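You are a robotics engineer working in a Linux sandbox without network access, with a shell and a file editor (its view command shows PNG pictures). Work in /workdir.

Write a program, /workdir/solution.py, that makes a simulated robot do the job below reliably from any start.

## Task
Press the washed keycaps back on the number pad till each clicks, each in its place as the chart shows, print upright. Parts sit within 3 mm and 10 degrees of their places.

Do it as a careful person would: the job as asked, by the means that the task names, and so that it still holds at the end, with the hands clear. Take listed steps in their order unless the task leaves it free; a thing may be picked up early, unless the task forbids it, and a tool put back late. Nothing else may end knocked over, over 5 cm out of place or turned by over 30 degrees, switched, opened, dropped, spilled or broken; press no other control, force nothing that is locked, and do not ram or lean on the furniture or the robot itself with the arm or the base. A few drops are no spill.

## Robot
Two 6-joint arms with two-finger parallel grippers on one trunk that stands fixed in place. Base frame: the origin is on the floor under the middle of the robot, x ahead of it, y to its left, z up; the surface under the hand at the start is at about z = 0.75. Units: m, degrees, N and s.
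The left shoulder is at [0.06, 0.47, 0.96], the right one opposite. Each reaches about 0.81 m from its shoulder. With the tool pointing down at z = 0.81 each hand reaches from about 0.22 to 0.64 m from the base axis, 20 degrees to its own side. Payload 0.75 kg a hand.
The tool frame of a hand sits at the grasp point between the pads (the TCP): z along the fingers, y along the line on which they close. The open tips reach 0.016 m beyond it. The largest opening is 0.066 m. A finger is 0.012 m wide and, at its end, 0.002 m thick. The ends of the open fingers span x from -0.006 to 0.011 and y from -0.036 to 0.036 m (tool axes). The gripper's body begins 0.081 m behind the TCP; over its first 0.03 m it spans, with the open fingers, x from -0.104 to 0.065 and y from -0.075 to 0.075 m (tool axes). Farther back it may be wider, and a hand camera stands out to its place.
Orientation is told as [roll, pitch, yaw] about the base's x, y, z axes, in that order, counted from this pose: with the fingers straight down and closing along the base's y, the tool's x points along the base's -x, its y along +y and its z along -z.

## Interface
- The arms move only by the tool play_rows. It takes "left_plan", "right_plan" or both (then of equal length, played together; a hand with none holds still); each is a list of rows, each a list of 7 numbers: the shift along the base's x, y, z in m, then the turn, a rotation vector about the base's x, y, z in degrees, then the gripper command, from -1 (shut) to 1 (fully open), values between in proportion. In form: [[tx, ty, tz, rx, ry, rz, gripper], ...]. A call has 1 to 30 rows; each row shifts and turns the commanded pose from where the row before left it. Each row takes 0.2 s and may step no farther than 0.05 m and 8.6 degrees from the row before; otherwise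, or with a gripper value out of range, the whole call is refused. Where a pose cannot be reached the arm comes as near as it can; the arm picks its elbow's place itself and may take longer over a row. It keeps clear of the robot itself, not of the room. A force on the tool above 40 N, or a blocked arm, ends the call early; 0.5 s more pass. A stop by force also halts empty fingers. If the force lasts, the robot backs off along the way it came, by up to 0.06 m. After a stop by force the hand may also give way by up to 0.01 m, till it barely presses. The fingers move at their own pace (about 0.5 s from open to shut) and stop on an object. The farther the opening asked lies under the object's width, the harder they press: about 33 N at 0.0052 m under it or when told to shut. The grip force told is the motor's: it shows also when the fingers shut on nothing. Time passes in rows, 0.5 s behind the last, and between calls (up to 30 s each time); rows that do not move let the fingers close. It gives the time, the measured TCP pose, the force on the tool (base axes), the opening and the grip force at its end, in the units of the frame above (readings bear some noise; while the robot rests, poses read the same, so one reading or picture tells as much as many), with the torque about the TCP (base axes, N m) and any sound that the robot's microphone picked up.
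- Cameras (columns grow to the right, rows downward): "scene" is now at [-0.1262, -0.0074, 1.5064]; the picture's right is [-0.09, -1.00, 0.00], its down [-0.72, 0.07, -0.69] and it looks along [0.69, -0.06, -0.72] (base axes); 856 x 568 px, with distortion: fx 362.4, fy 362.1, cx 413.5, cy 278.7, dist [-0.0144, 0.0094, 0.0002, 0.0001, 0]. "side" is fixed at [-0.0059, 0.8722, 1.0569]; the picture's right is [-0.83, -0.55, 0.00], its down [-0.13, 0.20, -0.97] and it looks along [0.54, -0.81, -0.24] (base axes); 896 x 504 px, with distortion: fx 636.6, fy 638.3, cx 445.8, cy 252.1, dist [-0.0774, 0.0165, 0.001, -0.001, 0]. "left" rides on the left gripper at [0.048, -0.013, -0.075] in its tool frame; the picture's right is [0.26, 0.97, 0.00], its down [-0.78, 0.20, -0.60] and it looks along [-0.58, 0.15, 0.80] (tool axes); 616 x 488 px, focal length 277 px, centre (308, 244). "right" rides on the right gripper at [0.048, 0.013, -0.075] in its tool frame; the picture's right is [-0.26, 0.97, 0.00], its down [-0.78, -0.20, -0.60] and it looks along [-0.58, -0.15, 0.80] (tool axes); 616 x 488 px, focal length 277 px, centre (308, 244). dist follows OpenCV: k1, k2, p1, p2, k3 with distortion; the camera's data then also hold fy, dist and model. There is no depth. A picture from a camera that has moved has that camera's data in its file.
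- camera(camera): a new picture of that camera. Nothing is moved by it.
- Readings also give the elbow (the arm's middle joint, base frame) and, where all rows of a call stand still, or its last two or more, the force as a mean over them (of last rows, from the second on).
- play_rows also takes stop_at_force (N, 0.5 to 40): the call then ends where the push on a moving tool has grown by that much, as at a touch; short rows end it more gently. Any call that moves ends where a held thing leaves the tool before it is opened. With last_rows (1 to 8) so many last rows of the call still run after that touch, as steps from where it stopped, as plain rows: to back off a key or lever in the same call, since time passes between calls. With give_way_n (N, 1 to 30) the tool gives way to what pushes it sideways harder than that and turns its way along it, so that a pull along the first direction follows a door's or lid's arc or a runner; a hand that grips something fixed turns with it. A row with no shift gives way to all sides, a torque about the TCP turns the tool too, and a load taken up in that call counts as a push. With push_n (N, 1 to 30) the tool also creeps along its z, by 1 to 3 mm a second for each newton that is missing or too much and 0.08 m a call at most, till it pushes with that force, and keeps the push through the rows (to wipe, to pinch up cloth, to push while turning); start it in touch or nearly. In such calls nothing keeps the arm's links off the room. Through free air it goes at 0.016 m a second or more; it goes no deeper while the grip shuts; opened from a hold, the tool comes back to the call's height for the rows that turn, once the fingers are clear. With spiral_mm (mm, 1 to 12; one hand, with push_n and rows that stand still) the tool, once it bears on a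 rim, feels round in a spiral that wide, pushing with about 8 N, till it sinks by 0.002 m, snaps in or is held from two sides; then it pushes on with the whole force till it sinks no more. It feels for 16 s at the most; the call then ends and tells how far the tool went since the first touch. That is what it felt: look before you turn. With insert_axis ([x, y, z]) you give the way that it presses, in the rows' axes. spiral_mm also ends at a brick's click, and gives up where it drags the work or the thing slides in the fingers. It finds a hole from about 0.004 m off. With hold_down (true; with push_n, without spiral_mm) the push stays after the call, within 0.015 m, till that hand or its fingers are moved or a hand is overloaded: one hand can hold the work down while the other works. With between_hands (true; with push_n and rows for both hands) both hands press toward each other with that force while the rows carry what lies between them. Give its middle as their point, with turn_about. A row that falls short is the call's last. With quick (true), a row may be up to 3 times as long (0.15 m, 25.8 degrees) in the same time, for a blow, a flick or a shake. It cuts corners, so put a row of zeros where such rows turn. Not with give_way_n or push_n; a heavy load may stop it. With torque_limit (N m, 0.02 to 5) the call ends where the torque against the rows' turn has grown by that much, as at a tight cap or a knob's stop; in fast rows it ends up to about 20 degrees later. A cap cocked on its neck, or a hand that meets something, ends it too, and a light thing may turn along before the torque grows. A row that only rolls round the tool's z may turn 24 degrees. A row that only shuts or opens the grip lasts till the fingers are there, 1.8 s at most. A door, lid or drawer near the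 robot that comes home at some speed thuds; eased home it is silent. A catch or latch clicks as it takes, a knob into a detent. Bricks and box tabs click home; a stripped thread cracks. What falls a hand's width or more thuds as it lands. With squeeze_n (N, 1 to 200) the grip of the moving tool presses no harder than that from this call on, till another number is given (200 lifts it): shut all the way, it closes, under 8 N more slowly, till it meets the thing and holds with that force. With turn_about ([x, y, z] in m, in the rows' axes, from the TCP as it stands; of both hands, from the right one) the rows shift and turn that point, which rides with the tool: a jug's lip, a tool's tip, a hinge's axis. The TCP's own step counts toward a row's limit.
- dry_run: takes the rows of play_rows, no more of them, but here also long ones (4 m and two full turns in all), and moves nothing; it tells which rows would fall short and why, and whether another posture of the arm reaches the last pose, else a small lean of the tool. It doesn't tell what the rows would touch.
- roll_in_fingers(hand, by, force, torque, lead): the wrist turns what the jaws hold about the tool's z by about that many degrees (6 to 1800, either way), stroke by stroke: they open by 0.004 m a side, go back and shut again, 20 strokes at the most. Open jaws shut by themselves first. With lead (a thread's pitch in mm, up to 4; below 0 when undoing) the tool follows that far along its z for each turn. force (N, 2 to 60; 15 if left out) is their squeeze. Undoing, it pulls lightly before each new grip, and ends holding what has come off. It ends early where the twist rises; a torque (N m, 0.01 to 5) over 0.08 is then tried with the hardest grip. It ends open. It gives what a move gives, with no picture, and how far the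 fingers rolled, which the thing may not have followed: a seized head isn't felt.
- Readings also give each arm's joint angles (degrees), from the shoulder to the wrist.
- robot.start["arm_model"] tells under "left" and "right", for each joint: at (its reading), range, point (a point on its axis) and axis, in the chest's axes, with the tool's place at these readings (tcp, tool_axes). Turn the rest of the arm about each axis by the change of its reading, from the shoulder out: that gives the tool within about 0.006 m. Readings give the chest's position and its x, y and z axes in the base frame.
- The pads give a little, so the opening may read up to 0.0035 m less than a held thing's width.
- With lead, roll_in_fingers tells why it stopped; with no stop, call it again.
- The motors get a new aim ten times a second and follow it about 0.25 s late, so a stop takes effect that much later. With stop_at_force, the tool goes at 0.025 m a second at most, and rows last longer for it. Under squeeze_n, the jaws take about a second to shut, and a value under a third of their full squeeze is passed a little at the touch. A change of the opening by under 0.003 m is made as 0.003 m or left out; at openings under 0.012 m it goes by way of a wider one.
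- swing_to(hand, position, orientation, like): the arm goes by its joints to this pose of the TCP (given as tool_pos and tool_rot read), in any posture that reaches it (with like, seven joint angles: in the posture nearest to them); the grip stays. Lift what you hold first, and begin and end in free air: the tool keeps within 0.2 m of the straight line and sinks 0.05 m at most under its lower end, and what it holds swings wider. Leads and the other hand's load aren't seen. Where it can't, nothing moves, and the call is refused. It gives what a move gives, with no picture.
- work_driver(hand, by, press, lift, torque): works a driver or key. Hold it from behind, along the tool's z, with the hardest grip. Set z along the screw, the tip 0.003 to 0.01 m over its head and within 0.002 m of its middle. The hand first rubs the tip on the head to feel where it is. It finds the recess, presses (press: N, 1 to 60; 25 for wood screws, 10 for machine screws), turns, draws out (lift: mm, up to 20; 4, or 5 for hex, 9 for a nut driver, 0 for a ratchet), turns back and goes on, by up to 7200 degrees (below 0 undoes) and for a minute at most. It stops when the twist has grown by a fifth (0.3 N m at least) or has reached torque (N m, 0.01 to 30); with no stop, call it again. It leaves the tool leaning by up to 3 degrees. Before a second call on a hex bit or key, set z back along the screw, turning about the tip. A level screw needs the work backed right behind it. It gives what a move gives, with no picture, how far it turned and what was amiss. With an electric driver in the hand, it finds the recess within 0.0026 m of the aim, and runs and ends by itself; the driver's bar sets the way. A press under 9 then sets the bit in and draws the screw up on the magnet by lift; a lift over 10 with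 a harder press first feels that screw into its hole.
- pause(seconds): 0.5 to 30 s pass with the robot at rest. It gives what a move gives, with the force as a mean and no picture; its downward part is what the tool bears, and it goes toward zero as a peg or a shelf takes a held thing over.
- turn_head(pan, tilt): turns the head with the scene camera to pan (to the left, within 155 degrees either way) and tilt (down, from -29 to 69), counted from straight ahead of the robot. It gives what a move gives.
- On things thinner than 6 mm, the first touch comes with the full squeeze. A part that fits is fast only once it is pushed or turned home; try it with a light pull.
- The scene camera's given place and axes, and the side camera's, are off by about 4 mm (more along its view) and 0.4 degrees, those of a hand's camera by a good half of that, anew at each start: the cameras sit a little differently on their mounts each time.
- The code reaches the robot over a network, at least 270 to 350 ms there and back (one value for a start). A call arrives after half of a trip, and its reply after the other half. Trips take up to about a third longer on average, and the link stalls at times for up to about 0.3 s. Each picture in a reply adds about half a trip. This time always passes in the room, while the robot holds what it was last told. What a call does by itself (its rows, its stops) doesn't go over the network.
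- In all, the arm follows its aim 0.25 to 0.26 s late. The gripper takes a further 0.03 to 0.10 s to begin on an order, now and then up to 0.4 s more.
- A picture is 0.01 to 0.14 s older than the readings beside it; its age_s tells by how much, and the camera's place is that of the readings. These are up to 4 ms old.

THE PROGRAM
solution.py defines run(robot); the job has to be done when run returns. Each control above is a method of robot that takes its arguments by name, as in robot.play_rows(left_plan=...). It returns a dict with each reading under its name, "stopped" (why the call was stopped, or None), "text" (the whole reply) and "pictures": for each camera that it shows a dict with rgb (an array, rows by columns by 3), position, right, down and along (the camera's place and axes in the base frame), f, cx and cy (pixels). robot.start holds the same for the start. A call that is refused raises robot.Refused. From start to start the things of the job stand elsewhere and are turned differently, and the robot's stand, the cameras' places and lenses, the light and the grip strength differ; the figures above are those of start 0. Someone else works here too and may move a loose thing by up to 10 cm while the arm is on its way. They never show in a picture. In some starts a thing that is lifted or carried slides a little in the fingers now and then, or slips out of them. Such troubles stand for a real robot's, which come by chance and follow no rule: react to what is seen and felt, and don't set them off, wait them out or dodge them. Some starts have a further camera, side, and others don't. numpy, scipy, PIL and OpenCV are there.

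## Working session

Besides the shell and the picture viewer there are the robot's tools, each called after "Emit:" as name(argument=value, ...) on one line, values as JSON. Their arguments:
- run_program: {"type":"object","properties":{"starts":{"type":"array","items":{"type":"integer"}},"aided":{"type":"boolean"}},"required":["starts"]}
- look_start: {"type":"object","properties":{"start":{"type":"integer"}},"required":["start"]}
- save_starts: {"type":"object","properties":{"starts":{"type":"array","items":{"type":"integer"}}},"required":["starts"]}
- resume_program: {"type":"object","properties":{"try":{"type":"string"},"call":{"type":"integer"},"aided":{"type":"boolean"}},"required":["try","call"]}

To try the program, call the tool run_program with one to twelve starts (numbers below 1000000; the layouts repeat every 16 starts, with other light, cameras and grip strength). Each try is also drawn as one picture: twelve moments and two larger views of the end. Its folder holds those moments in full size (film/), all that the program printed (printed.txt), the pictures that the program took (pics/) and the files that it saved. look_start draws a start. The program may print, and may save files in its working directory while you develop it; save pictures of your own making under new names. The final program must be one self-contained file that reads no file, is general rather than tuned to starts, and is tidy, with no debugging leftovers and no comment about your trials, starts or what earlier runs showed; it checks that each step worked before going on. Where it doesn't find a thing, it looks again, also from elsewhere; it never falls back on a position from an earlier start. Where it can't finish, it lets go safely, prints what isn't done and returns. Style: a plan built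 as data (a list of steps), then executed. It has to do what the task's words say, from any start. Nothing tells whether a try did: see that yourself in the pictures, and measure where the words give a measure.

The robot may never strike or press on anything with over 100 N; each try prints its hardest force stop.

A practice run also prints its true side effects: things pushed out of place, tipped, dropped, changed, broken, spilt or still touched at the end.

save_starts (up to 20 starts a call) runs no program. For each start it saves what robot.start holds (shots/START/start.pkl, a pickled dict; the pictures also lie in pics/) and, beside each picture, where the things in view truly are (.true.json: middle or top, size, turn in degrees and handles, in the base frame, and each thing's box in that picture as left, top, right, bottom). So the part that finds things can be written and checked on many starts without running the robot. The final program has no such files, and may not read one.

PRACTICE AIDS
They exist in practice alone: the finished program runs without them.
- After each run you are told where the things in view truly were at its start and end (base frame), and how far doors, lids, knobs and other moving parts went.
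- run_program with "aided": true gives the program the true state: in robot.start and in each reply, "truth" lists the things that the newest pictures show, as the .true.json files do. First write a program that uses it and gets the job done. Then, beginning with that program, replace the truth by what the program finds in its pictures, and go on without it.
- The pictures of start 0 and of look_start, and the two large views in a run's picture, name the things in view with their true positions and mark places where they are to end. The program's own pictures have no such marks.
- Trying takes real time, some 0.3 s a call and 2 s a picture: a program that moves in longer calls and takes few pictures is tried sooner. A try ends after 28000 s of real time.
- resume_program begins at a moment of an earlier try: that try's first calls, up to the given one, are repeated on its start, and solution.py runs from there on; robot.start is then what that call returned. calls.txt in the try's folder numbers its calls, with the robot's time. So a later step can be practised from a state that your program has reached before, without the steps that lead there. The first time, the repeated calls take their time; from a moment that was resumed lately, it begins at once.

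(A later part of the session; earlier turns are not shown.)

Emit:
resume_program(try="025_start1", call=127)

```text
start 1: the program ran to its end; ended at 257 s after 22 calls; force stops 0; side effects: pad star is still touched; picture: runs/027_start1/film.png
truly, at the start (base frame, m): number pad middle [0.455, -0.009, 0.758], turned -21.0 degrees; lock keycap middle [0.456, 0.274, 0.76], turned -100.0 degrees; slash keycap middle [0.412, -0.233, 0.76], turned -100.0 degrees; star keycap middle [0.509, 0.404, 0.76], turned -99.0 degrees; minus keycap middle [0.47, -0.242, 0.76], turned -29.0 degrees; seven keycap middle [0.399, -0.294, 0.76], turned -109.0 degrees; eight keycap middle [0.504, -0.375, 0.76], turned -89.0 degrees; nine keycap middle [0.392, 0.333, 0.76], turned 170.0 degrees; plus keycap middle [0.51, 0.333, 0.76], turned -102.0 degrees; four keycap middle [0.455, -0.303, 0.76], turned -99.0 degrees; five keycap middle [0.453, 0.405, 0.76], turned -94.0 degrees; six keycap middle [0.447, -0.365, 0.76], turned -8.0 degrees; one keycap middle [0.511, -0.312, 0.76], turned -77.0 degrees; two keycap middle [0.394, 0.4, 0.76], turned -66.0 degrees; three keycap middle [0.455, 0.338, 0.76], turned -175.0 degrees; enter keycap middle [0.513, 0.274, 0.76], turned -73.0 degrees
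truly, at the end (base frame, m): number pad middle [0.455, -0.01, 0.758], turned -20.0 degrees; lock keycap middle [0.44, 0.032, 0.778], turned -21.0 degrees; slash keycap middle [0.412, -0.233, 0.76], turned -100.0 degrees; star keycap middle [0.478, 0.016, 0.795], turned -21.0 degrees; minus keycap middle [0.47, -0.242, 0.76], turned -29.0 degrees; seven keycap middle [0.399, -0.294, 0.76], turned -109.0 degrees; eight keycap middle [0.504, -0.375, 0.76], turned -89.0 degrees; nine keycap middle [0.392, 0.333, 0.76], turned 170.0 degrees; plus keycap middle [0.51, 0.333, 0.76], turned -102.0 degrees; four keycap middle [0.426, -0.004, 0.778], turned -21.0 degrees; five keycap middle [0.453, 0.405, 0.76], turned -94.0 degrees; six keycap middle [0.462, -0.017, 0.778], turned -20.0 degrees; one keycap middle [0.511, -0.312, 0.76], turned -77.0 degrees; two keycap middle [0.394, 0.4, 0.76], turned -66.0 degrees; three keycap middle [0.455, 0.338, 0.76], turned -175.0 degrees; enter keycap middle [0.513, 0.274, 0.76], turned -73.0 degrees
start [0.4802, 0.0163, 0.8012] [57.8, 46.4, 63.7] -3.9
in [0.4802, 0.0163, 0.8013] [57.7, 46.4, 63.7] -0.3
in [0.4799, 0.0165, 0.8005] [57.7, 46.5, 63.7] 4.8
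in [0.4799, 0.0166, 0.8004] [57.7, 46.6, 63.7] 4.1
in [0.4776, 0.0191, 0.7929] [57.7, 48.2, 62.5] 7.2
in [0.4775, 0.0193, 0.793] [57.5, 48.5, 62.2] 8.9
in [0.477, 0.0204, 0.7933] [57.1, 49.2, 61.9] 8.0
in [0.4761, 0.0212, 0.7932] [56.8, 49.8, 61.6] 8.1
out [0.476, 0.0213, 0.7932] [56.8, 49.9, 61.5] 8.8
out [0.476, 0.0213, 0.7934] [56.8, 49.9, 61.6] 1.2
out [0.4775, 0.0199, 0.7967] [56.8, 49.2, 61.9] -3.0
out [0.478, 0.0193, 0.7983] [56.8, 48.9, 62.1] -3.1
out [0.4781, 0.0192, 0.7985] [56.8, 48.9, 62.1] -3.0
out [0.4796, 0.0177, 0.8023] [56.8, 48.2, 62.5] -5.0
out [0.481, 0.0162, 0.8056] [56.8, 47.5, 62.8] -6.9
in5 [0.4759, 0.0218, 0.7933] [56.8, 49.9, 61.7] 7.0
out5 [0.4801, 0.0169, 0.8032] [56.8, 47.9, 62.6] -5.5
in5 slow [0.4764, 0.021, 0.7946] [56.7, 49.6, 61.8] 7.1
out5 slow [0.4815, 0.0155, 0.8064] [57.0, 46.9, 63.2] -6.0
10 [0.4798, 0.0174, 0.8062] [57.0, 46.8, 64.1] -2.3
-10 [0.4814, 0.0157, 0.8062] [57.0, 47.0, 63.2] 1.6
10 [0.4796, 0.0178, 0.8055] [57.0, 46.9, 64.0] -3.1
-10 [0.4807, 0.0161, 0.8063] [57.0, 46.9, 63.4] -2.8
```

```bash
cd /workdir && ls && wc -l s/*.py && cat build.sh && cat s/head.py s/dbg.py s/geo.py s/parts.py
```

```text
a1.py
a2.py
a3.py
a4.py
an4.py
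body.py
build.sh
cal1.py
cal2.py
cal3.py
cal4.py
cap0.py
capviews.pkl
capviews2.pkl
dev.py
e1.py
ed.py
fing.py
geo0.py
kin0.py
lib.py
lib0.py
lib1.py
lib2.py
lib3.py
mkleg.py
mont.py
montage.py
padviews.pkl
pics
plt.py
rect.py
runs
s
s_021
shots
sm.sh
solution.py
start0
stiff.py
sweep.py
sweep2.py
sysid.py
sysid2.py
sysid3.py
t1.py
t10.py
t2.py
t3.py
t4.py
t5.py
t6.py
t7.py
t8.py
t9.py
tpl0.pkl
tpl0.py
tpl1.py
v
x
  216 s/arm.py
   11 s/dbg.py
   63 s/geo.py
   10 s/head.py
  411 s/job.py
   50 s/legends.py
   45 s/parts.py
   69 s/plan.py
   47 s/scene.py
  349 s/see.py
 1271 total
#!/bin/bash
# usage: build.sh [extra file]   (FINAL=1 strips the debug lines)
cd /workdir; P="s/head.py s/dbg.py s/geo.py s/parts.py s/legends.py s/see.py s/scene.py s/arm.py $(ls s/plan.py s/job.py 2>/dev/null) $1"
if [ -n "$FINAL" ]; then cat $P | grep -v '#dbg$' > solution.py; else cat $P > solution.py; fi
python3 -c "import ast;ast.parse(open('solution.py').read())" && wc -l solution.py
import base64
import copy
import itertools
import zlib

import cv2
import numpy as np
from numpy.linalg import inv, norm
from scipy.ndimage import gaussian_filter
from scipy.spatial.transform import Rotation
import pickle, builtins, time as _time  #dbg
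np.set_printoptions(suppress=True, linewidth=200, precision=2)  #dbg
cv2.setNumThreads(1)  #dbg
_T0 = _time.time()  #dbg
def dbg(*a):  #dbg
    with open('dbg.txt', 'a') as f: builtins.print(*a, file=f)  #dbg
_LOOKS = [0]  #dbg
def log(kind, **kw):  #dbg
    if kind == 'look':  #dbg
        kw['sum'] = int(kw.pop('rgb').sum()); _LOOKS[0] += 1; dbg('    look', _LOOKS[0], kw['hand'], 't=%d' % (_time.time() - _T0))  #dbg
    with open('log.pkl', 'ab') as f: pickle.dump(dict(kind=kind, **kw), f)  #dbg

# ---------------------------------------------------------------- poses (4 x 4 matrices, mm)

def turn(axis, angle):
    """Turn about a coordinate axis by an angle, or an array of angles, in radians."""
    angle = np.asarray(angle, float)
    pose = np.zeros(angle.shape + (4, 4))
    i, j = (axis + 1) % 3, (axis + 2) % 3
    pose[..., axis, axis] = pose[..., 3, 3] = 1
    pose[..., i, i] = pose[..., j, j] = np.cos(angle)
    pose[..., j, i] = np.sin(angle)
    pose[..., i, j] = -np.sin(angle)
    return pose


def roll(degrees):
    return turn(0, np.radians(degrees))


def pitch(degrees):
    return turn(1, np.radians(degrees))


def yaw(degrees):
    return turn(2, np.radians(degrees))


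def shift(x, y, z):
    pose = np.eye(4)
    pose[:3, 3] = x, y, z
    return pose


def from_vector(vector):
    """Pose from a rotation vector in degrees followed by a shift."""
    pose = shift(*vector[3:])
    pose[:3, :3] = Rotation.from_rotvec(vector[:3], degrees=True).as_matrix()
    return pose


def to_vector(pose):
    return np.r_[Rotation.from_matrix(pose[:3, :3]).as_rotvec(degrees=True), pose[:3, 3]]


def carry(pose, points):
    return points @ pose[:3, :3].T + pose[:3, 3]


def heading(pose):
    return np.degrees(np.arctan2(pose[1, 0], pose[0, 0]))


def angle_between(a, b):
    return np.degrees(np.arccos(np.clip(np.sum(a * b, -1), -1, 1)))


def levelled(pose, z):
    return shift(*pose[:2, 3], z) @ yaw(heading(pose))


def box(xs, ys, zs):
    return np.array(list(itertools.product(xs, ys, zs)), float)


# ---------------------------------------------------------------- the pad and its caps

# The chart: column, row (from the lamp's end), width and height of each key, in keys.
CHART = {
    'lock': (0, 0, 1, 1), 'slash': (1, 0, 1, 1), 'star': (2, 0, 1, 1), 'minus': (3, 0, 1, 1),
    'seven': (0, 1, 1, 1), 'eight': (1, 1, 1, 1), 'nine': (2, 1, 1, 1), 'plus': (3, 1.5, 1, 2),
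    'four': (0, 2, 1, 1), 'five': (1, 2, 1, 1), 'six': (2, 2, 1, 1),
    'one': (0, 3, 1, 1), 'two': (1, 3, 1, 1), 'three': (2, 3, 1, 1), 'enter': (3, 3.5, 1, 2),
    'zero': (0.5, 4, 2, 1), 'dot': (2, 4, 1, 1),
}
KEY_PITCH = 19.05

# A cap's frame lies in the middle of its top, with y towards the top of the print. Its profile
# is half width, depth under the top and corner radius.
CAP_PROFILE = [(6.45, 0, 1.2), (7.24, 0.89, 1.7), (8.66, 6.56, 1.1), (9.02, 12.36, 1.1)]
CAP_HEIGHT = 12.36

# The pad's frame lies in the middle of the keys, with y towards the lamp. Heights in that frame:
PAD_FOOT, CASE_TOP, STEM_FOOT, STEM_TOP, SEATED_TOP = -21.8, -4.8, 0.9, 4.4, 13.18
CASE = box((-45.75, 45.75), (-55.3, 63.3), (-6.3, PAD_FOOT))


def place(key, z=SEATED_TOP):
    """Where a key belongs, in the pad's frame."""
    column, row = CHART[key][:2]
    return shift((column - 1.5) * KEY_PITCH, (2 - row) * KEY_PITCH, z)


def stretch(key):
    """By how much a cap's half width and half height exceed those of a single key."""
    return (np.array(CHART[key][2:]) - 1) * KEY_PITCH / 2


def cap_shape(key):
    points = []
    for half, depth, radius in CAP_PROFILE:
        for quarter, side in enumerate([(1, 1), (-1, 1), (-1, -1), (1, -1)]):
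            for angle in np.radians(90 * quarter + np.array([0, 30, 60, 90])):
                corner = side * (half - radius + stretch(key))
                points.append([*(corner + radius * np.array([np.cos(angle), np.sin(angle)])), -depth])
    return np.array(points)


SHAPES = {key: cap_shape(key) for key in CHART}
```

```bash
cd /workdir && cat s/see.py
```

```text
# ---------------------------------------------------------------- measuring in pictures

FOCAL, CENTRE = 277.3, np.array([307.5, 243.5])
SCALE = 4  # pixels per mm of patterns


class View:
    """A picture of a hand camera, its pose, and the pixels that nothing hides."""

    def __init__(self, rgb, pose):
        self.rgb = rgb.astype(np.float32)
        self.grey = self.rgb @ np.float32([0.5, 0.3, 0.2])
        self.red = self.rgb[..., 0] - self.rgb[..., 1:].mean(2)
        # Shadows blur a cap's outline in brightness, but hardly in hue.
        self.hues = self.rgb @ np.float32([[0.3, 1.5, 1.8], [0.3, 1.5, -1.8], [0.3, -3, 0]])
        self.pose, self.to_camera = pose, inv(pose)
        self.free = np.pad(np.ones(np.subtract(self.grey.shape, 6), np.float32), 3)

    def project(self, pose, points):
        seen = carry(self.to_camera @ pose, points)
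        return seen[..., :2] / np.maximum(seen[..., 2:], 5) * FOCAL + CENTRE

    def on_plane(self, pixels, z):
        rays = np.concatenate([(pixels - CENTRE) / FOCAL, np.ones_like(pixels[..., :1])], -1) @ self.pose[:3, :3].T
        return self.pose[:3, 3] + rays * (z - self.pose[2, 3]) / np.minimum(rays[..., 2:], -0.05)

    def sharpness(self, pose):
        """Pixels per mm at a pose."""
        return FOCAL / max((self.to_camera @ pose)[2, 3], 5)

    def without(self, solids, margin=2):
        """The same view with the outlines of convex solids (pose, points) hidden."""
        view = copy.copy(self)
        view.free = self.free.copy()
        for pose, points in solids:
            hull = cv2.convexHull(np.round(self.project(pose, points)).astype(np.int32))
            cv2.fillConvexPoly(view.free, hull, 0)
            cv2.polylines(view.free, [hull], True, 0, 2 * margin)
        return view

    def shows(self, pixels):
        return sample(self.free, pixels, cv2.INTER_LINEAR) > 0.99


def sample(image, pixels, how=cv2.INTER_CUBIC):
    pixels = pixels.astype(np.float32)
    if pixels.ndim == 2:
        return sample(image, pixels[None], how)[0]
    return cv2.remap(image, pixels, None, how, borderMode=cv2.BORDER_REPLICATE)


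def grid(half_x, half_y, scale=SCALE):
    """Points of a level patch, in the order of a picture's pixels."""
    nx, ny = round(half_x * scale), round(half_y * scale)
    x, y = np.meshgrid(np.arange(-nx, nx + 1) / scale, np.arange(ny, -ny - 1, -1) / scale)
    return np.stack([x, y, 0 * x], -1)


def blur(image, sigma):
    return cv2.GaussianBlur(image, (0, 0), sigma) if sigma > 0.2 else image


def correlate(image, pattern, mask, grain=2.0):
    """Normalised correlation of a masked pattern with every part of an image."""
    mask = mask.astype(np.float32)
    count = mask.sum()
    pattern = ((pattern - (pattern * mask).sum() / count) * mask).astype(np.float32)
    image = image - image.mean()
    match, total, squares = (cv2.matchTemplate(a, b, cv2.TM_CCORR)
                             for a, b in [(image, pattern), (image, mask), (image * image, mask)])
    spread = np.maximum(squares - total ** 2 / count, 0) + grain ** 2 * count
    return match / np.sqrt(spread * (np.sum(pattern ** 2) + 1e-6))


def peak(scores, scale):
    """The best score and its offset from the middle, in mm."""
    i, j = np.unravel_index(scores[1:-1, 1:-1].argmax(), np.subtract(scores.shape, 2))
    p = scores[i:i + 3, j:j + 3]
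    mixed = (p[2, 2] + p[0, 0] - p[0, 2] - p[2, 0]) / 4
    bend = np.array([[p[1, 0] - 2 * p[1, 1] + p[1, 2], mixed], [mixed, p[0, 1] - 2 * p[1, 1] + p[2, 1]]])
    slope = np.array([p[1, 2] - p[1, 0], p[2, 1] - p[0, 1]]) / 2
    dx, dy = np.clip(-np.linalg.lstsq(bend, slope, rcond=None)[0], -1, 1)
    return p[1, 1], np.array([j + 1 + dx - (scores.shape[1] - 1) / 2, (scores.shape[0] - 1) / 2 - i - 1 - dy, 0]) / scale


def outline(view, pose, shape, spacing=2.5):
    """Points along the visible outline of a convex shape, with their pixels and outward normals."""
    corners = view.project(pose, shape)
    first = cv2.convexHull(corners.astype(np.float32), returnPoints=False).ravel()
    second = np.roll(first, -1)
    along = corners[second] - corners[first]
    lengths = np.minimum(norm(along, axis=1), 2000) + 1e-9
    ends = np.cumsum(lengths)
    marks = np.arange(0, ends[-1], spacing)
    side = np.searchsorted(ends, marks)
    share = ((ends[side] - marks) / lengths[side])[:, None]
    points = shape[first[side]] * share + shape[second[side]] * (1 - share)
    pixels = view.project(pose, points)
    normals = along[side, ::-1] * [1, -1] / lengths[side, None]
    normals *= np.sign(np.sum((pixels - corners.mean(0)) * normals, 1))[:, None]
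    seen = view.shows(pixels)
    return points[seen], pixels[seen], normals[seen]


def find_edges(image, pixels, normals, reach, sign=0):
    """The clearest edge within reach along each normal (sign 1: brighter outside) and its strength."""
    steps = np.arange(-reach - 1.5, reach + 1.6, 0.25)
    across = pixels[:, None] + steps[:, None] * normals[:, None]
    profiles = sum(sample(image, across + k * normals[:, None, ::-1] * [1, -1]) for k in (-1, 0, 1)) / 3
    slopes = 4 * gaussian_filter(profiles.reshape(len(pixels), len(steps), -1), (0, 2, 0), (0, 1, 0), mode='nearest')
    strength = sign * slopes.mean(2) if sign else norm(slopes, axis=2)
    rows = np.arange(len(pixels))
    best = (strength * np.exp(-0.5 * (steps / (1.5 * reach)) ** 2))[:, 5:-5].argmax(1) + 5
    for _ in range(3):
        before, here, after = (strength[rows, best + k] for k in (-1, 0, 1))
        best = np.clip(best + (after > here) - (before > here), 4, len(steps) - 5)
    before, here, after = (strength[rows, best + k] for k in (-1, 0, 1))
    offsets = steps[best] + 0.25 * np.clip((before - after) / (2 * (before - 2 * here + after) - 1e-9), -1, 1)
    return offsets, here


def adjust(view, pose, clues, prior, spread):
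    """The pose that best meets the clues and the prior. A clue (points, directions, pixels) says that
    the points show at the pixels as far as the directions go; these are scaled by 1 / error."""
    points, directions, pixels = (np.concatenate(part) for part in zip(*clues))
    weight = np.diag(1 / np.square(spread, dtype=float))
    for _ in range(4):
        relative = view.to_camera @ pose
        seen = carry(relative, points)
        depth = np.maximum(seen[:, 2:], 5)
        misses = np.sum((seen[:, :2] / depth * FOCAL + CENTRE - pixels) * directions, 1)
        pull = np.c_[directions, -np.sum(directions * seen[:, :2] / depth, 1)] * FOCAL / depth @ relative[:3, :3]
        slopes = np.c_[np.radians(np.cross(points, pull)), pull]
        trusted = slopes.T / (1 + (misses / 1.5) ** 2)
        step = np.linalg.solve(trusted @ slopes + weight, trusted @ misses + weight @ to_vector(inv(prior) @ pose))
        pose = pose @ from_vector(-step)
    return pose


def outline_clue(view, pose, shape, reach):
    """The edges found along a shape's outline, and the share of the outline that lies on one."""
    points, pixels, normals = outline(view, pose, shape)
    if len(points) < 8:
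        return (points, normals, pixels), 0.0
    offsets, strength = find_edges(view.hues, pixels, normals, reach)
    trust = np.clip(strength / 10, 0, 1) / max(0.3, reach / 6)
    clue = points, normals * trust[:, None], pixels + (offsets - 0.12)[:, None] * normals
    return clue, np.mean((abs(offsets) < 0.8) & (strength > 3))


# ---------------------------------------------------------------- finding caps

PRINT_HALF = 6.25
SHADE = 1.2 * SCALE  # shadows change more slowly than over this many pixels
LIGHT_INK = ('lock', 'slash', 'star', 'minus', 'plus')
INK = np.frombuffer(zlib.decompress(base64.b85decode(''.join(PACKED_LEGENDS.split()))), np.uint8)
LEGENDS = {key: ink.astype(np.float32) * (0.25 if key in LIGHT_INK else -0.16)
           for key, ink in zip(CHART, INK.reshape(-1, 51, 51))}


def print_middle(key):
    """The middle of the square that holds the print, which on long caps is at the left or top end."""
    return shift(*stretch(key) * [-1, 1], 0)


def legend(key, sharpness, scale=SCALE):
    """A cap's print as it looks in a picture with that many pixels per mm."""
    softer = 0.55 * np.sqrt(max(min(sharpness, scale) ** -2 - 3.0 ** -2, 0))
    return sample(blur(LEGENDS[key], softer * SCALE), 25 + grid(PRINT_HALF, PRINT_HALF, scale)[..., :2] * [SCALE, -SCALE])


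def evened(patch, seen):
    """The seen pixels of a patch, with the shadows taken out."""
    weights = seen.astype(np.float32)
    return (patch * blur(weights, SHADE) / (blur(patch * weights, SHADE) + 1e-6) - 1)[seen]


def legend_clue(view, key, pose):
    """What the print says about a cap's pose, and how well it matches there."""
    points = carry(print_middle(key), grid(PRINT_HALF, PRINT_HALF))
    pixels = view.project(pose, points)
    seen = view.shows(pixels)
    pattern = legend(key, view.sharpness(pose))
    if abs(pattern[seen]).sum() < 0.4 * abs(pattern).sum():
        return (np.zeros((0, 3)), np.zeros((0, 2)), np.zeros((0, 2))), 0.0
    image, ink = evened(sample(view.grey, pixels), seen), evened(1 + pattern, seen)
    match = image @ ink / np.sqrt((image @ image + 1e-4 * len(image)) * (ink @ ink))
    contrast = abs(pattern).max()
    misses = (image / max(image @ ink / (ink @ ink), 0.2) - ink) / contrast
    steps = np.array([pixels[26, 25] - pixels[25, 25], pixels[25, 26] - pixels[25, 25]])
    slopes = np.stack(np.gradient(pattern / contrast / blur(1 + pattern, SHADE)), -1)[seen]
    steep = norm(slopes, axis=1) > 0.05
    slopes = slopes[steep] @ np.linalg.pinv(steps).T
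    targets = pixels[seen][steep] - slopes * (misses[steep] / (np.sum(slopes ** 2, 1) + 1e-9))[:, None]
    return (points[seen][steep], slopes / 0.25, targets), match


def fit_cap(view, key, pose, prior, spread):
    """Refine a cap's pose. Gives the pose, the match of the print and that of the outline."""
    for reach in (4, 4, 3, 2, 1.5, 1.5):
        ink, match = legend_clue(view, key, pose)
        edges, share = outline_clue(view, pose, SHAPES[key], reach)
        pose = adjust(view, pose, [ink, edges], prior, spread)
    return pose, match, share


def scan(view, image, patterns, near, radius, scale, angles):
    """Search an image for square patterns, in the plane of a pose and within a radius of it.
    Gives for each pattern its distinct likely poses, the best first."""
    size = len(patterns[0])
    points = grid(radius + size / scale / 2, radius + size / scale / 2, scale)
    inner = np.s_[size // 2:-(size // 2), size // 2:-(size // 2)]
    within = norm(points[inner], axis=2) <= radius
    image = blur(image, 0.4 * view.sharpness(near) / scale)
    hints = [[] for _ in patterns]
    for angle in angles:
        frame = near @ yaw(angle)
        pixels = view.project(frame, points)
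        patch = sample(image, pixels, cv2.INTER_LINEAR)
        mean, squares, seen = (cv2.blur(a, (size, size))[inner]
                               for a in (patch, patch * patch, view.shows(pixels).astype(np.float32)))
        weight = within * (seen > 0.55) / np.sqrt(np.maximum(squares - mean ** 2, 0) + 16)
        for pattern, found in zip(patterns, hints):
            pattern = ((pattern - pattern.mean()) / (pattern.std() * pattern.size)).astype(np.float32)
            _, score, _, (j, i) = cv2.minMaxLoc(cv2.matchTemplate(patch, pattern, cv2.TM_CCORR) * weight)
            found.append((score, frame @ shift(*points[inner][i, j])))
    result = []
    for found in hints:
        result.append([])
        for score, pose in sorted(found, key=lambda hint: -hint[0])[:20]:
            if score > 0.35 and all(norm(to_vector(inv(other) @ pose) / [25, 25, 25, 6, 6, 6]) > 1 for _, other in result[-1]):
                result[-1].append((score, pose))
    return result


def legend_hints(view, keys, near, radius, swing=180):
    """Likely keys and their poses by the print alone, the best first."""
    patterns = [legend(key, view.sharpness(near), 2) for key in keys]
    found = scan(view, view.grey, patterns, near, radius + 10, 2, np.arange(-swing, swing + 1, 10)[:36])
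    hints = [(score, key, pose @ inv(print_middle(key)))
             for key, poses in zip(keys, found) for score, pose in poses[:6 if key in LIGHT_INK else 2]]
    return [(key, pose) for _, key, pose in sorted(hints, key=lambda hint: -hint[0])]


def find_caps(view, keys, near, radius, swing=180, spread=(3, 3, 30, 30, 30, 10)):
    """Poses of the face-up caps within a radius of a pose and turned from it by swing degrees at most."""
    fits = []
    for key, hint in legend_hints(view, keys, near, radius, swing):
        if any(quality > 1.2 and (key == other or norm((pose - hint)[:2, 3]) < 15) for quality, other, pose, _, _ in fits):
            continue
        pose, match, share = fit_cap(view, key, hint, hint, spread)
        if match > 0.72 and share > 0.5 and angle_between(pose[:3, 2], near[:3, 2]) < 4 * spread[0]:
            fits.append((match + 0.3 * share, key, pose, match, share))
    found = {}
    for _, key, pose, match, share in sorted(fits, key=lambda fit: -fit[0]):
        if key not in found and all(norm((other - pose)[:2, 3]) > 15 for other in found.values()):
            found[key] = pose
            dbg('      found', key, 'match %.2f share %.2f sharp %.1f' % (match, share, view.sharpness(pose)), to_vector(pose))  #dbg
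    return found


def fit_print(view, key, pose, spread):
    """Refine a cap's pose by its print alone. Gives the pose and the match."""
    prior = pose
    for _ in range(5):
        ink, match = legend_clue(view, key, pose)
        pose = adjust(view, pose, [ink], prior, spread)
    return pose, match


# ---------------------------------------------------------------- finding the pad

STEM_HALF = 5.5


def stem(eye):
    """How red a bare switch looks from a point, in the plane of the foot of its cross."""
    x, y, _ = np.moveaxis(grid(STEM_HALF, STEM_HALF, 2 * SCALE), -1, 0)

    def cross(height):
        a, b = abs(x + height * eye[0] / eye[2]), abs(y + height * eye[1] / eye[2])
        return (np.maximum(a, b) < 2.05) & (np.minimum(a, b) < 0.6)

    look = np.clip((3.6 - abs(x)) * 8 + 0.5, 0, 1) * np.clip((2.8 - abs(y)) * 8 + 0.5, 0, 1)
    look[np.any([cross(height) for height in np.linspace(0, STEM_TOP - STEM_FOOT, 10)], 0)] = 0.35
    look[cross(STEM_TOP - STEM_FOOT)] = 1
    return blur(look, 2.5)[::2, ::2]


def seated_solids(pad, seated):
    return [(pad @ place(key), SHAPES[key]) for key in seated]


def key_marks(view, pad, seated, reach):
    """For each key in sight: how well its print or its stem matches, a point of it and its pixel."""
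    between = view.without(seated_solids(pad, seated), 1)
    marks = {}
    for key in CHART:
        if key in seated:
            frame, half, source, image = place(key) @ print_middle(key), PRINT_HALF, view, view.grey
        else:
            frame, half, source, image = place(key, STEM_FOOT), STEM_HALF, between, view.red
        pose = pad @ frame
        seen = source.shows(view.project(pose, grid(half, half)))
        if seen.mean() < 0.5:
            continue
        pattern = legend(key, view.sharpness(pose)) if key in seated else stem((inv(pose) @ view.pose)[:3, 3])
        if abs(pattern[seen]).sum() > 0.85 * abs(pattern).sum():
            patch = sample(image, view.project(pose, grid(half + reach, half + reach)))
            score, offset = peak(correlate(patch, pattern, seen), SCALE)
            marks[key] = score, frame[:3, 3], view.project(pose, offset)
    return marks


def fit_pad(view, pad, seated, spread=(2, 2, 4, 6, 6, 6), reach=6):
    """Refine the pad's pose. Gives the pose and how many keys bear it out, or 0 if the pad is not there."""
    prior = pad
    for reach, error in ((reach, 1.5), (2, 0.4), (1, 0.15)):
        marks = key_marks(view, pad, seated, reach)
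        good = [mark for mark in marks.values() if mark[0] > 0.7]
        if not good:
            return pad, 0
        clues = [(np.array([point, point]), np.eye(2) / error, np.array([pixel, pixel])) for _, point, pixel in good]
        pad = adjust(view, pad, clues, prior, spread)
    misses = np.array([norm(view.project(pad, point) - pixel) for _, point, pixel in good])
    agreed = np.sum(misses < 1)
    _, pixels, normals = outline(view.without(seated_solids(pad, seated)), pad, CASE, 6)
    on_edge = find_edges(view.rgb, pixels, normals, 2 * view.sharpness(pad))[1] > 8 if len(pixels) > 20 else [True]
    dbg('      pad', agreed, 'of', len(marks), 'score %.2f miss %.2f edge %.2f/%d' % (np.median([m[0] for m in good]), np.median(misses), np.mean(on_edge), len(pixels)), to_vector(inv(prior) @ pad))  #dbg
    return pad, agreed * (agreed >= 0.7 * len(marks) and np.mean(on_edge) > 0.6)


def find_pad(view, near, radius, seated):
    """The pad's pose, searched for within a radius of a pose, or None."""
    hints = []
    bare = [key for key in CHART if key not in seated]
    if len(bare) > 5:
        points = grid(50, 50, 0.6)
        spots = sum(np.exp(-np.sum((points - place(key, 0)[:3, 3]) ** 2, -1) / 25) for key in bare)
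        crimson = np.maximum(view.red - abs(view.rgb[..., 1] - view.rgb[..., 2]), 0)
        hints += [pose for _, pose in scan(view, crimson, [spots], near, radius, 0.6, range(0, 360, 4))[0][:4]]
    if seated:
        boldest = sorted(seated, key=lambda key: (key in LIGHT_INK, -abs(LEGENDS[key]).sum()))[:6]
        for key, pose in legend_hints(view, boldest, near @ shift(0, 0, SEATED_TOP), radius + 45)[:6]:
            hints.append(fit_print(view, key, pose, (1, 1, 20, 20, 20, 5))[0] @ inv(place(key)))
    fits = [fit_pad(view, hint, seated, (3, 3, 10, 20, 20, 10)) for hint in hints]
    pad, count = max(fits, key=lambda fit: fit[1], default=(None, 0))
    return pad if count >= 7 else None
```

```bash
cd /workdir && cat s/arm.py s/plan.py
```

```text
# ---------------------------------------------------------------- the arms

UPPER_ARM, FOREARM, HAND = np.array([59.55, 0, 300]), 300, 199.7
STIFFNESS = np.array([43, 265, 227, 10.4, 80, 10.4])  # of the joints, N m per radian
DOWN = pitch(180)
OPEN = 66
TIP = np.array([3.7, 0, 15.2])  # between the ends of the fingers, in the tool's frame
# One finger, counted from its gripping face, and three edges of its outline as the hand camera sees it.
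FINGER = np.vstack([box((-1.2, 8.7), (0, 2), (15.3,)), box((-10.8, 14.2), (2.5, 13.7), (-12,)),
                    box((-24, 21), (6, 28), (-48,))])
FINGER_EDGES = np.array([[[9.314, 3.455, 12], [14.194, 13.688, -12]], [[8.5, 0.253, 15.395], [2, 0.064, 14.99]],
                         [[-2.673, 0.547, 11], [-20.795, 5.487, -40]]])


class Trouble(Exception):
    """Something did not go as planned."""


def fingers(points, opening):
    return [(points + [0, opening / 2, 0]) * [1, side, 1] for side in (1, -1)]


class Arm:
    """One arm, steered in joint angles (radians) with allowance for the friction and give of its joints."""

    def __init__(self, robot, hand):
        model = robot.start['arm_model'][hand]
        self.robot, self.hand, self.side = robot, hand, 1 if hand == 'left' else -1
        self.shoulder = 1000 * (np.array(model['point'][1]) + robot.start['chest position'])
        self.signs = np.where([1, 0, 0, 1, 0, 1], model['axis'][0][2], 1)
        self.mount = shift(47.7, -12.7 * self.side, -75.45)
        self.mount[:3, :3] = Rotation.from_matrix([[0.256 * self.side, -0.7757, -0.5768],
                                                   [0.9667, 0.2055 * self.side, 0.1525 * self.side],
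                                                   [0, -0.5967, 0.8025]]).as_matrix()
        self.aim, self.gap, self.trim, self.clicked = None, OPEN, np.zeros(6), False
        self.read(robot.start)

    def links(self, q):
        waist = shift(*self.shoulder) @ turn(2, q[..., 0])
        upper = waist @ turn(1, q[..., 1])
        elbow = upper @ shift(*UPPER_ARM) @ turn(1, q[..., 2])
        forearm = elbow @ shift(0, 0, FOREARM) @ turn(2, q[..., 3])
        wrist = forearm @ turn(1, q[..., 4])
        return waist, upper, elbow, forearm, wrist, wrist @ turn(2, q[..., 5]) @ shift(0, 0, HAND)

    def forward(self, q):
        return self.links(q)[5]

    def jacobian(self, q, point=np.zeros(3)):
        """How each joint moves a point of the tool (three rows) and turns the tool (three rows)."""
        links = self.links(q)
        axes = np.array([link[:3, axis] for link, axis in zip(links, (2, 1, 1, 2, 1, 2))])
        levers = carry(links[5], point) - np.array([link[:3, 3] for link in links])
        return np.vstack([np.cross(axes, levers).T, axes.T])

    def inverse(self, poses):
        """The joint angles for poses of the tool, NaN where they are out of reach."""
        x, y, z = np.moveaxis(poses[..., :3, 3] - HAND * poses[..., :3, 2] - self.shoulder, -1, 0)
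        upper, crank = norm(UPPER_ARM), np.arctan2(UPPER_ARM[0], UPPER_ARM[2])
        with np.errstate(invalid='ignore'):
            bend = np.arccos((x * x + y * y + z * z - upper ** 2 - FOREARM ** 2) / (2 * upper * FOREARM))
        waist, elbow = np.arctan2(y, x), bend + crank
        lift = np.arctan2(np.hypot(x, y), z) - np.arctan2(FOREARM * np.sin(bend), upper + FOREARM * np.cos(bend)) - crank
        rest = turn(1, -lift - elbow) @ turn(2, -waist) @ poses
        return np.stack([waist, lift, elbow, np.arctan2(rest[..., 1, 2], rest[..., 0, 2]),
                         np.arccos(np.clip(rest[..., 2, 2], -1, 1)), np.arctan2(rest[..., 2, 1], -rest[..., 2, 0])], -1)

    def read(self, reply):
        """Take the joint angles from a reply, refined by the finer reading of the tool's position."""
        q = np.radians(np.delete(reply[self.hand + '_joint angles'], 2)) * self.signs
        slopes = self.jacobian(q)[:3]
        miss = 1000 * np.array(reply[self.hand + '_tool_pos']) - self.forward(q)[:3, 3]
        self.joints = q + slopes.T @ np.linalg.solve(slopes @ slopes.T + 290 ** 2 * np.eye(3), miss)
        self.pose = self.forward(self.joints)
        self.opening = 1000 * reply[self.hand + '_opening']
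        self.clicked |= 'snap' in str(reply.get('heard'))
        self.reply = reply  #dbg

    def call(self, control, **arguments):
        try:
            reply = control(**arguments)
        except self.robot.Refused as refusal:
            raise Trouble(f'a move of the {self.hand} arm was refused: {refusal}') from None
        self.read(reply)
        note = [l for l in reply['text'].split('\n') if not l.startswith(('time', 'left', 'right', 'chest', 'head', 'heard: snap'))]  #dbg
        if note: dbg('      NOTE', note, self.opening, carry(self.pose, TIP))  #dbg
        if reply['stopped']:
            raise Trouble(f'the {self.hand} arm was {reply["stopped"]}')

    def swing(self, pose):
        """Swing through free air, which also tells where the arm is aimed."""
        orientation = Rotation.from_matrix((pose @ DOWN)[:3, :3]).as_euler('xyz', degrees=True)
        self.aim = None
        self.call(self.robot.swing_to, hand=self.hand, position=(pose[:3, 3] / 1000).tolist(),
                  orientation=orientation.tolist())
        self.aim = pose

    def play(self, aims, **options):
        rows = []
        for at, to in zip([self.aim, *aims], aims):
            step = np.r_[(to - at)[:3, 3] / 1000, to_vector(to @ inv(at))[:3]]
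            count = 1 + int(max(norm(step[:3]) / 0.049, norm(step[3:]) / 8.5))
            rows += [step / count] * count
        self.aim = None
        self.play_rows(rows, **options)
        self.aim = aims[-1]

    def play_rows(self, rows, **options):
        rows = [[*map(float, row), float(2 * self.gap / OPEN - 1)] for row in rows]
        for first in range(0, len(rows), 30):
            self.call(self.robot.play_rows, **{self.hand + '_plan': rows[first:first + 30]}, **options)

    def slack(self, q):
        """The middle and half the width of the band in which a joint's aim may lie without moving it."""
        reach = norm((self.forward(q)[:3, 3] - self.shoulder)[:2])
        middle = np.radians([0, 0.25 - 0.0029 * reach, -0.35, 0, -0.05, 0])
        return middle + self.trim, np.radians([0.15, 0.2 + 0.0013 * reach, 0.38, 0.1, 0.1, 0.06])

    def move(self, goal, pace=35):
        """Move to joint angles, by at most pace mm a row, and settle there."""
        if np.isnan(goal).any():
            raise Trouble(f'a pose is out of the {self.hand} arm\'s reach')
        start, target = self.joints, self.forward(goal)
        middle, half = self.slack(goal)
        way = np.clip((goal - start) / np.radians(0.06), -1, 1)
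        for count in itertools.count(1):
            shares = np.linspace(0, 1, count + 1)[1:]
            path = start + shares[:, None] * (goal - start)
            poses = self.forward(path)
            dip = self.pose[2, 3] + shares * (target - self.pose)[2, 3] - poses[:, 2, 3]
            path[:, 1] -= np.maximum(dip, 0) / norm((poses[:, :3, 3] - self.shoulder)[:, :2], axis=1)
            aims = self.forward(path + middle + way * half)
            steps = np.array([to_vector(inv(at) @ to) for at, to in zip([self.pose, *poses], poses)])
            if norm(steps[:, 3:], axis=1).max() <= pace and norm(steps[:, :3], axis=1).max() <= 6.5:
                break
        self.play([*aims, aims[-1], aims[-1], self.forward(goal + middle)])
        log('move', hand=self.hand, start=start, goal=goal, end=self.joints, middle=middle, half=half, count=count, force=self.reply[self.hand + '_contact_force'])  #dbg

    def go(self, pose, pace=35):
        self.move(self.inverse(pose), pace)

    def nearby(self, q, pose, point):
        """Joint angles close to q that bring a point of the tool and the tool's heading to where a pose
        has them. The waist and the elbow, whose friction spoils small moves, stay as they are."""
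        q, used = q.copy(), [1, 3, 4, 5]
        for _ in range(4):
            now = self.forward(q)
            miss = np.r_[carry(pose, point) - carry(now, point), np.radians(to_vector(pose @ inv(now))[2])]
            q[used] += np.linalg.solve(self.jacobian(q, point)[np.ix_([0, 1, 2, 5], used)], miss)
        return q

    def approach(self, pose, height):
        """Go to that far above a pose, from where small moves lead on to it."""
        self.move(self.nearby(self.inverse(pose), shift(0, 0, height) @ pose, TIP), pace=18)

    def rise(self, height):
        self.nudge(shift(0, 0, height) @ self.pose, TIP, False)

    def nudge(self, pose, point, free=True):
        """A small exact move of a point of the tool. Gives the error that is left. Moves through free air
        also teach how this arm's joints sag."""
        start, goal = self.joints, self.nearby(self.joints, pose, point)
        self.move(goal, pace=8)
        moved = np.array([0, goal[1] - start[1] > np.radians(0.2), 0, 1, 1, 1])
        self.trim += 0.2 * free * moved * np.clip(goal - self.joints, -0.005, 0.005)
        return carry(self.pose, point) - carry(pose, point)

    def press(self, goal, force):
        """Push straight down with about that force, at joint angles where the tool meets something."""
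        middle, _ = self.slack(goal)
        give = -self.jacobian(goal, TIP)[2] / 1000 / STIFFNESS
        self.play(self.forward(goal + middle + np.outer(np.linspace(0, force, 6)[[1, 2, 3, 4, 5, 5, 5]], give)))
        dbg('      press', force, self.reply[self.hand + '_contact_force'], 'opening', self.opening, 'click' * self.clicked)  #dbg

    def get_clear(self):
        """After a call that ended early: rise, and find out again where the arm is aimed."""
        self.play_rows([[0, 0, 0.01, 0, 0, 0]] * 2 + [[0, 0, 0.03, 0, 0, 0]] * 4)
        self.swing(shift(0, 0, 20) @ self.pose)

    def relax(self):
        self.move(self.joints)

    def set_gap(self, gap, **options):
        self.gap = gap
        self.play([self.aim], **options)

    def look(self):
        """A picture of the hand's camera, with the fingers hidden."""
        rgb = self.robot.camera(camera=self.hand)['pictures'][self.hand]['rgb']
        log('look', hand=self.hand, pose=self.pose, mount=self.mount, opening=self.opening, rgb=rgb)  #dbg
        view = View(rgb, self.pose @ self.mount)
        return view.without([(self.pose, finger) for finger in fingers(FINGER, self.opening)], 3)

    def calibrate(self, view):
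        """Find how the camera sits on the hand, from the outline of the open fingers. True if it shows well."""
        shares = [np.linspace(0.08, 0.92, count)[:, None] for count in (14, 6, 14)]
        points = np.vstack([a + share * (b - a) for (a, b), share in zip(FINGER_EDGES, shares)])
        ahead = np.vstack([a + (share + 0.01) * (b - a) for (a, b), share in zip(FINGER_EDGES, shares)])
        inside = np.tile([3, 5, -2], (len(points), 1))
        points, ahead, inside = (np.vstack(fingers(part, self.opening)) for part in (points, ahead, inside))
        pose = self.pose
        for reach in (22, 12, 6, 3, 2):
            pixels = view.project(pose, points)
            normals = (view.project(pose, ahead) - pixels)[:, ::-1] * [1, -1]
            outward = np.sign(np.sum((pixels - view.project(pose, inside)) * normals, 1))
            normals *= (outward / norm(normals, axis=1))[:, None]
            offsets, _ = find_edges(np.log(view.grey + 15) if reach > 3 else view.grey, pixels, normals, reach, 1)
            clue = points, normals / max(0.3, reach / 6), pixels + offsets[:, None] * normals
            pose = adjust(view, pose, [clue], self.pose, (0.15, 0.15, 0.15, 3, 3, 3))
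        dbg('   mount', self.hand, to_vector(inv(self.pose) @ pose), np.median(abs(offsets)).round(2), np.mean(abs(offsets) < 0.7).round(2))  #dbg
        if np.mean(abs(offsets) < 0.7) < 0.85:
            return False
        self.mount = inv(pose) @ view.pose
        return True


# ---------------------------------------------------------------- choosing grips

# How far under a cap's top the fingertips hold it. Its sides are steep only low down, but beside
# seated caps there is no room for the fingers there.
DEEP, SHALLOW = 8.7, 3.3
CRUISE = TABLE + 75  # height of the fingertips on the way
SOCKET = np.array([0, 0, -CAP_HEIGHT])
# Outermost points of the hand's body and its camera, in the tool's frame.
HAND_BODY = np.vstack([box((-104,), (-25, 25), (-85, -111)), box((65,), (-30, 30), (-70, -111)),
                       box((-35, 35), (-75, 75), (-81, -111))])
QUARTERS, LEANS = np.array(list(itertools.product(range(0, 360, 90), range(-35, 36, 5)))).T


def grip_pose(quarter, lean, depth):
    """The tool in the frame of the cap that it holds. A leaning fingertip holds with its lower corner."""
    contact = TIP - [4 * np.clip(lean / 15, -1, 1), 0, 0]
    return yaw(quarter) @ shift(0, 0, -depth) @ pitch(lean) @ DOWN @ shift(*-contact)


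GRIPS = np.array([grip_pose(quarter, lean, DEEP) for quarter, lean in zip(QUARTERS, LEANS)])
GRIP_COSTS = (LEANS / 12) ** 2 - LEANS / 40


def raised(tools, z=CRUISE):
    """The same poses of the tool with the fingertips at a height."""
    tools = tools.copy()
    tools[..., 2, 3] = z - tools[..., 2, :3] @ TIP
    return tools


def strain(arm, tools, wall):
    """How awkward poses of the tool are for an arm; infinite near its limits or near an obstacle.
    The wall is the line x = wall[0] * y + wall[1] beyond which things may stand."""
    _, lift, elbow, forearm, wrist, spin = np.moveaxis(np.degrees(arm.inverse(tools)), -1, 0)
    x, y, z = np.moveaxis(tools[..., :3, :3] @ HAND_BODY.T + tools[..., :3, 3:], -2, 0)
    beyond = np.max(x - np.polyval(wall, y), -1)
    clear = (beyond < 45) & np.all(z > np.where(x < 205, TABLE + 105, TABLE + 25), -1)
    within = (lift < 66) & (elbow > 32) & (abs(forearm) < 120) & (wrist > 22) & (wrist < 120) & (abs(spin) < 163)
    cost = (np.maximum(lift - 56, 0) / 4) ** 2 + (np.maximum(beyond, 0) / 20) ** 2 + (spin / 160) ** 4
    return np.where(clear & within, cost + (np.maximum(40 - wrist, 0) / 10) ** 2, np.inf)


def handling_costs(arm, caps, wall):
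    """The cost of each grip for coming down on a cap, or on each of an array of caps."""
    tools = caps[..., None, :, :] @ GRIPS
    return np.maximum(strain(arm, tools, wall), strain(arm, raised(tools), wall))


def is_crowded(key, quarter, seated):
    """Whether a finger would come down beside a seated cap."""
    along, across = (0, 1) if quarter % 180 else (1, 0)
    gaps = [abs(place(other) - place(key))[:2, 3] - stretch(other) for other in seated]
    return any(gap[along] - stretch(key)[along] < 25 and gap[across] < 15 for gap in gaps)


def crowding_costs(key, seated):
    """The cost of each grip at a key: few keys on the camera's side, or caps next to the fingers."""
    costs = {}
    for quarter in set(QUARTERS):
        in_sight = sum((inv(place(key) @ yaw(quarter)) @ place(other))[0, 3] < -5 for other in CHART)
        costs[quarter] = 6 / (in_sight + 0.4) + 5 * is_crowded(key, quarter, seated)
    return np.array([costs[quarter] for quarter in QUARTERS])


def grip_depth(held):
    """How far the fingertips reach under the top of a cap that has this pose in the tool's frame."""
    return -carry(inv(held), TIP + box((-5, 5), (0,), (0,)))[:, 2].min()
```

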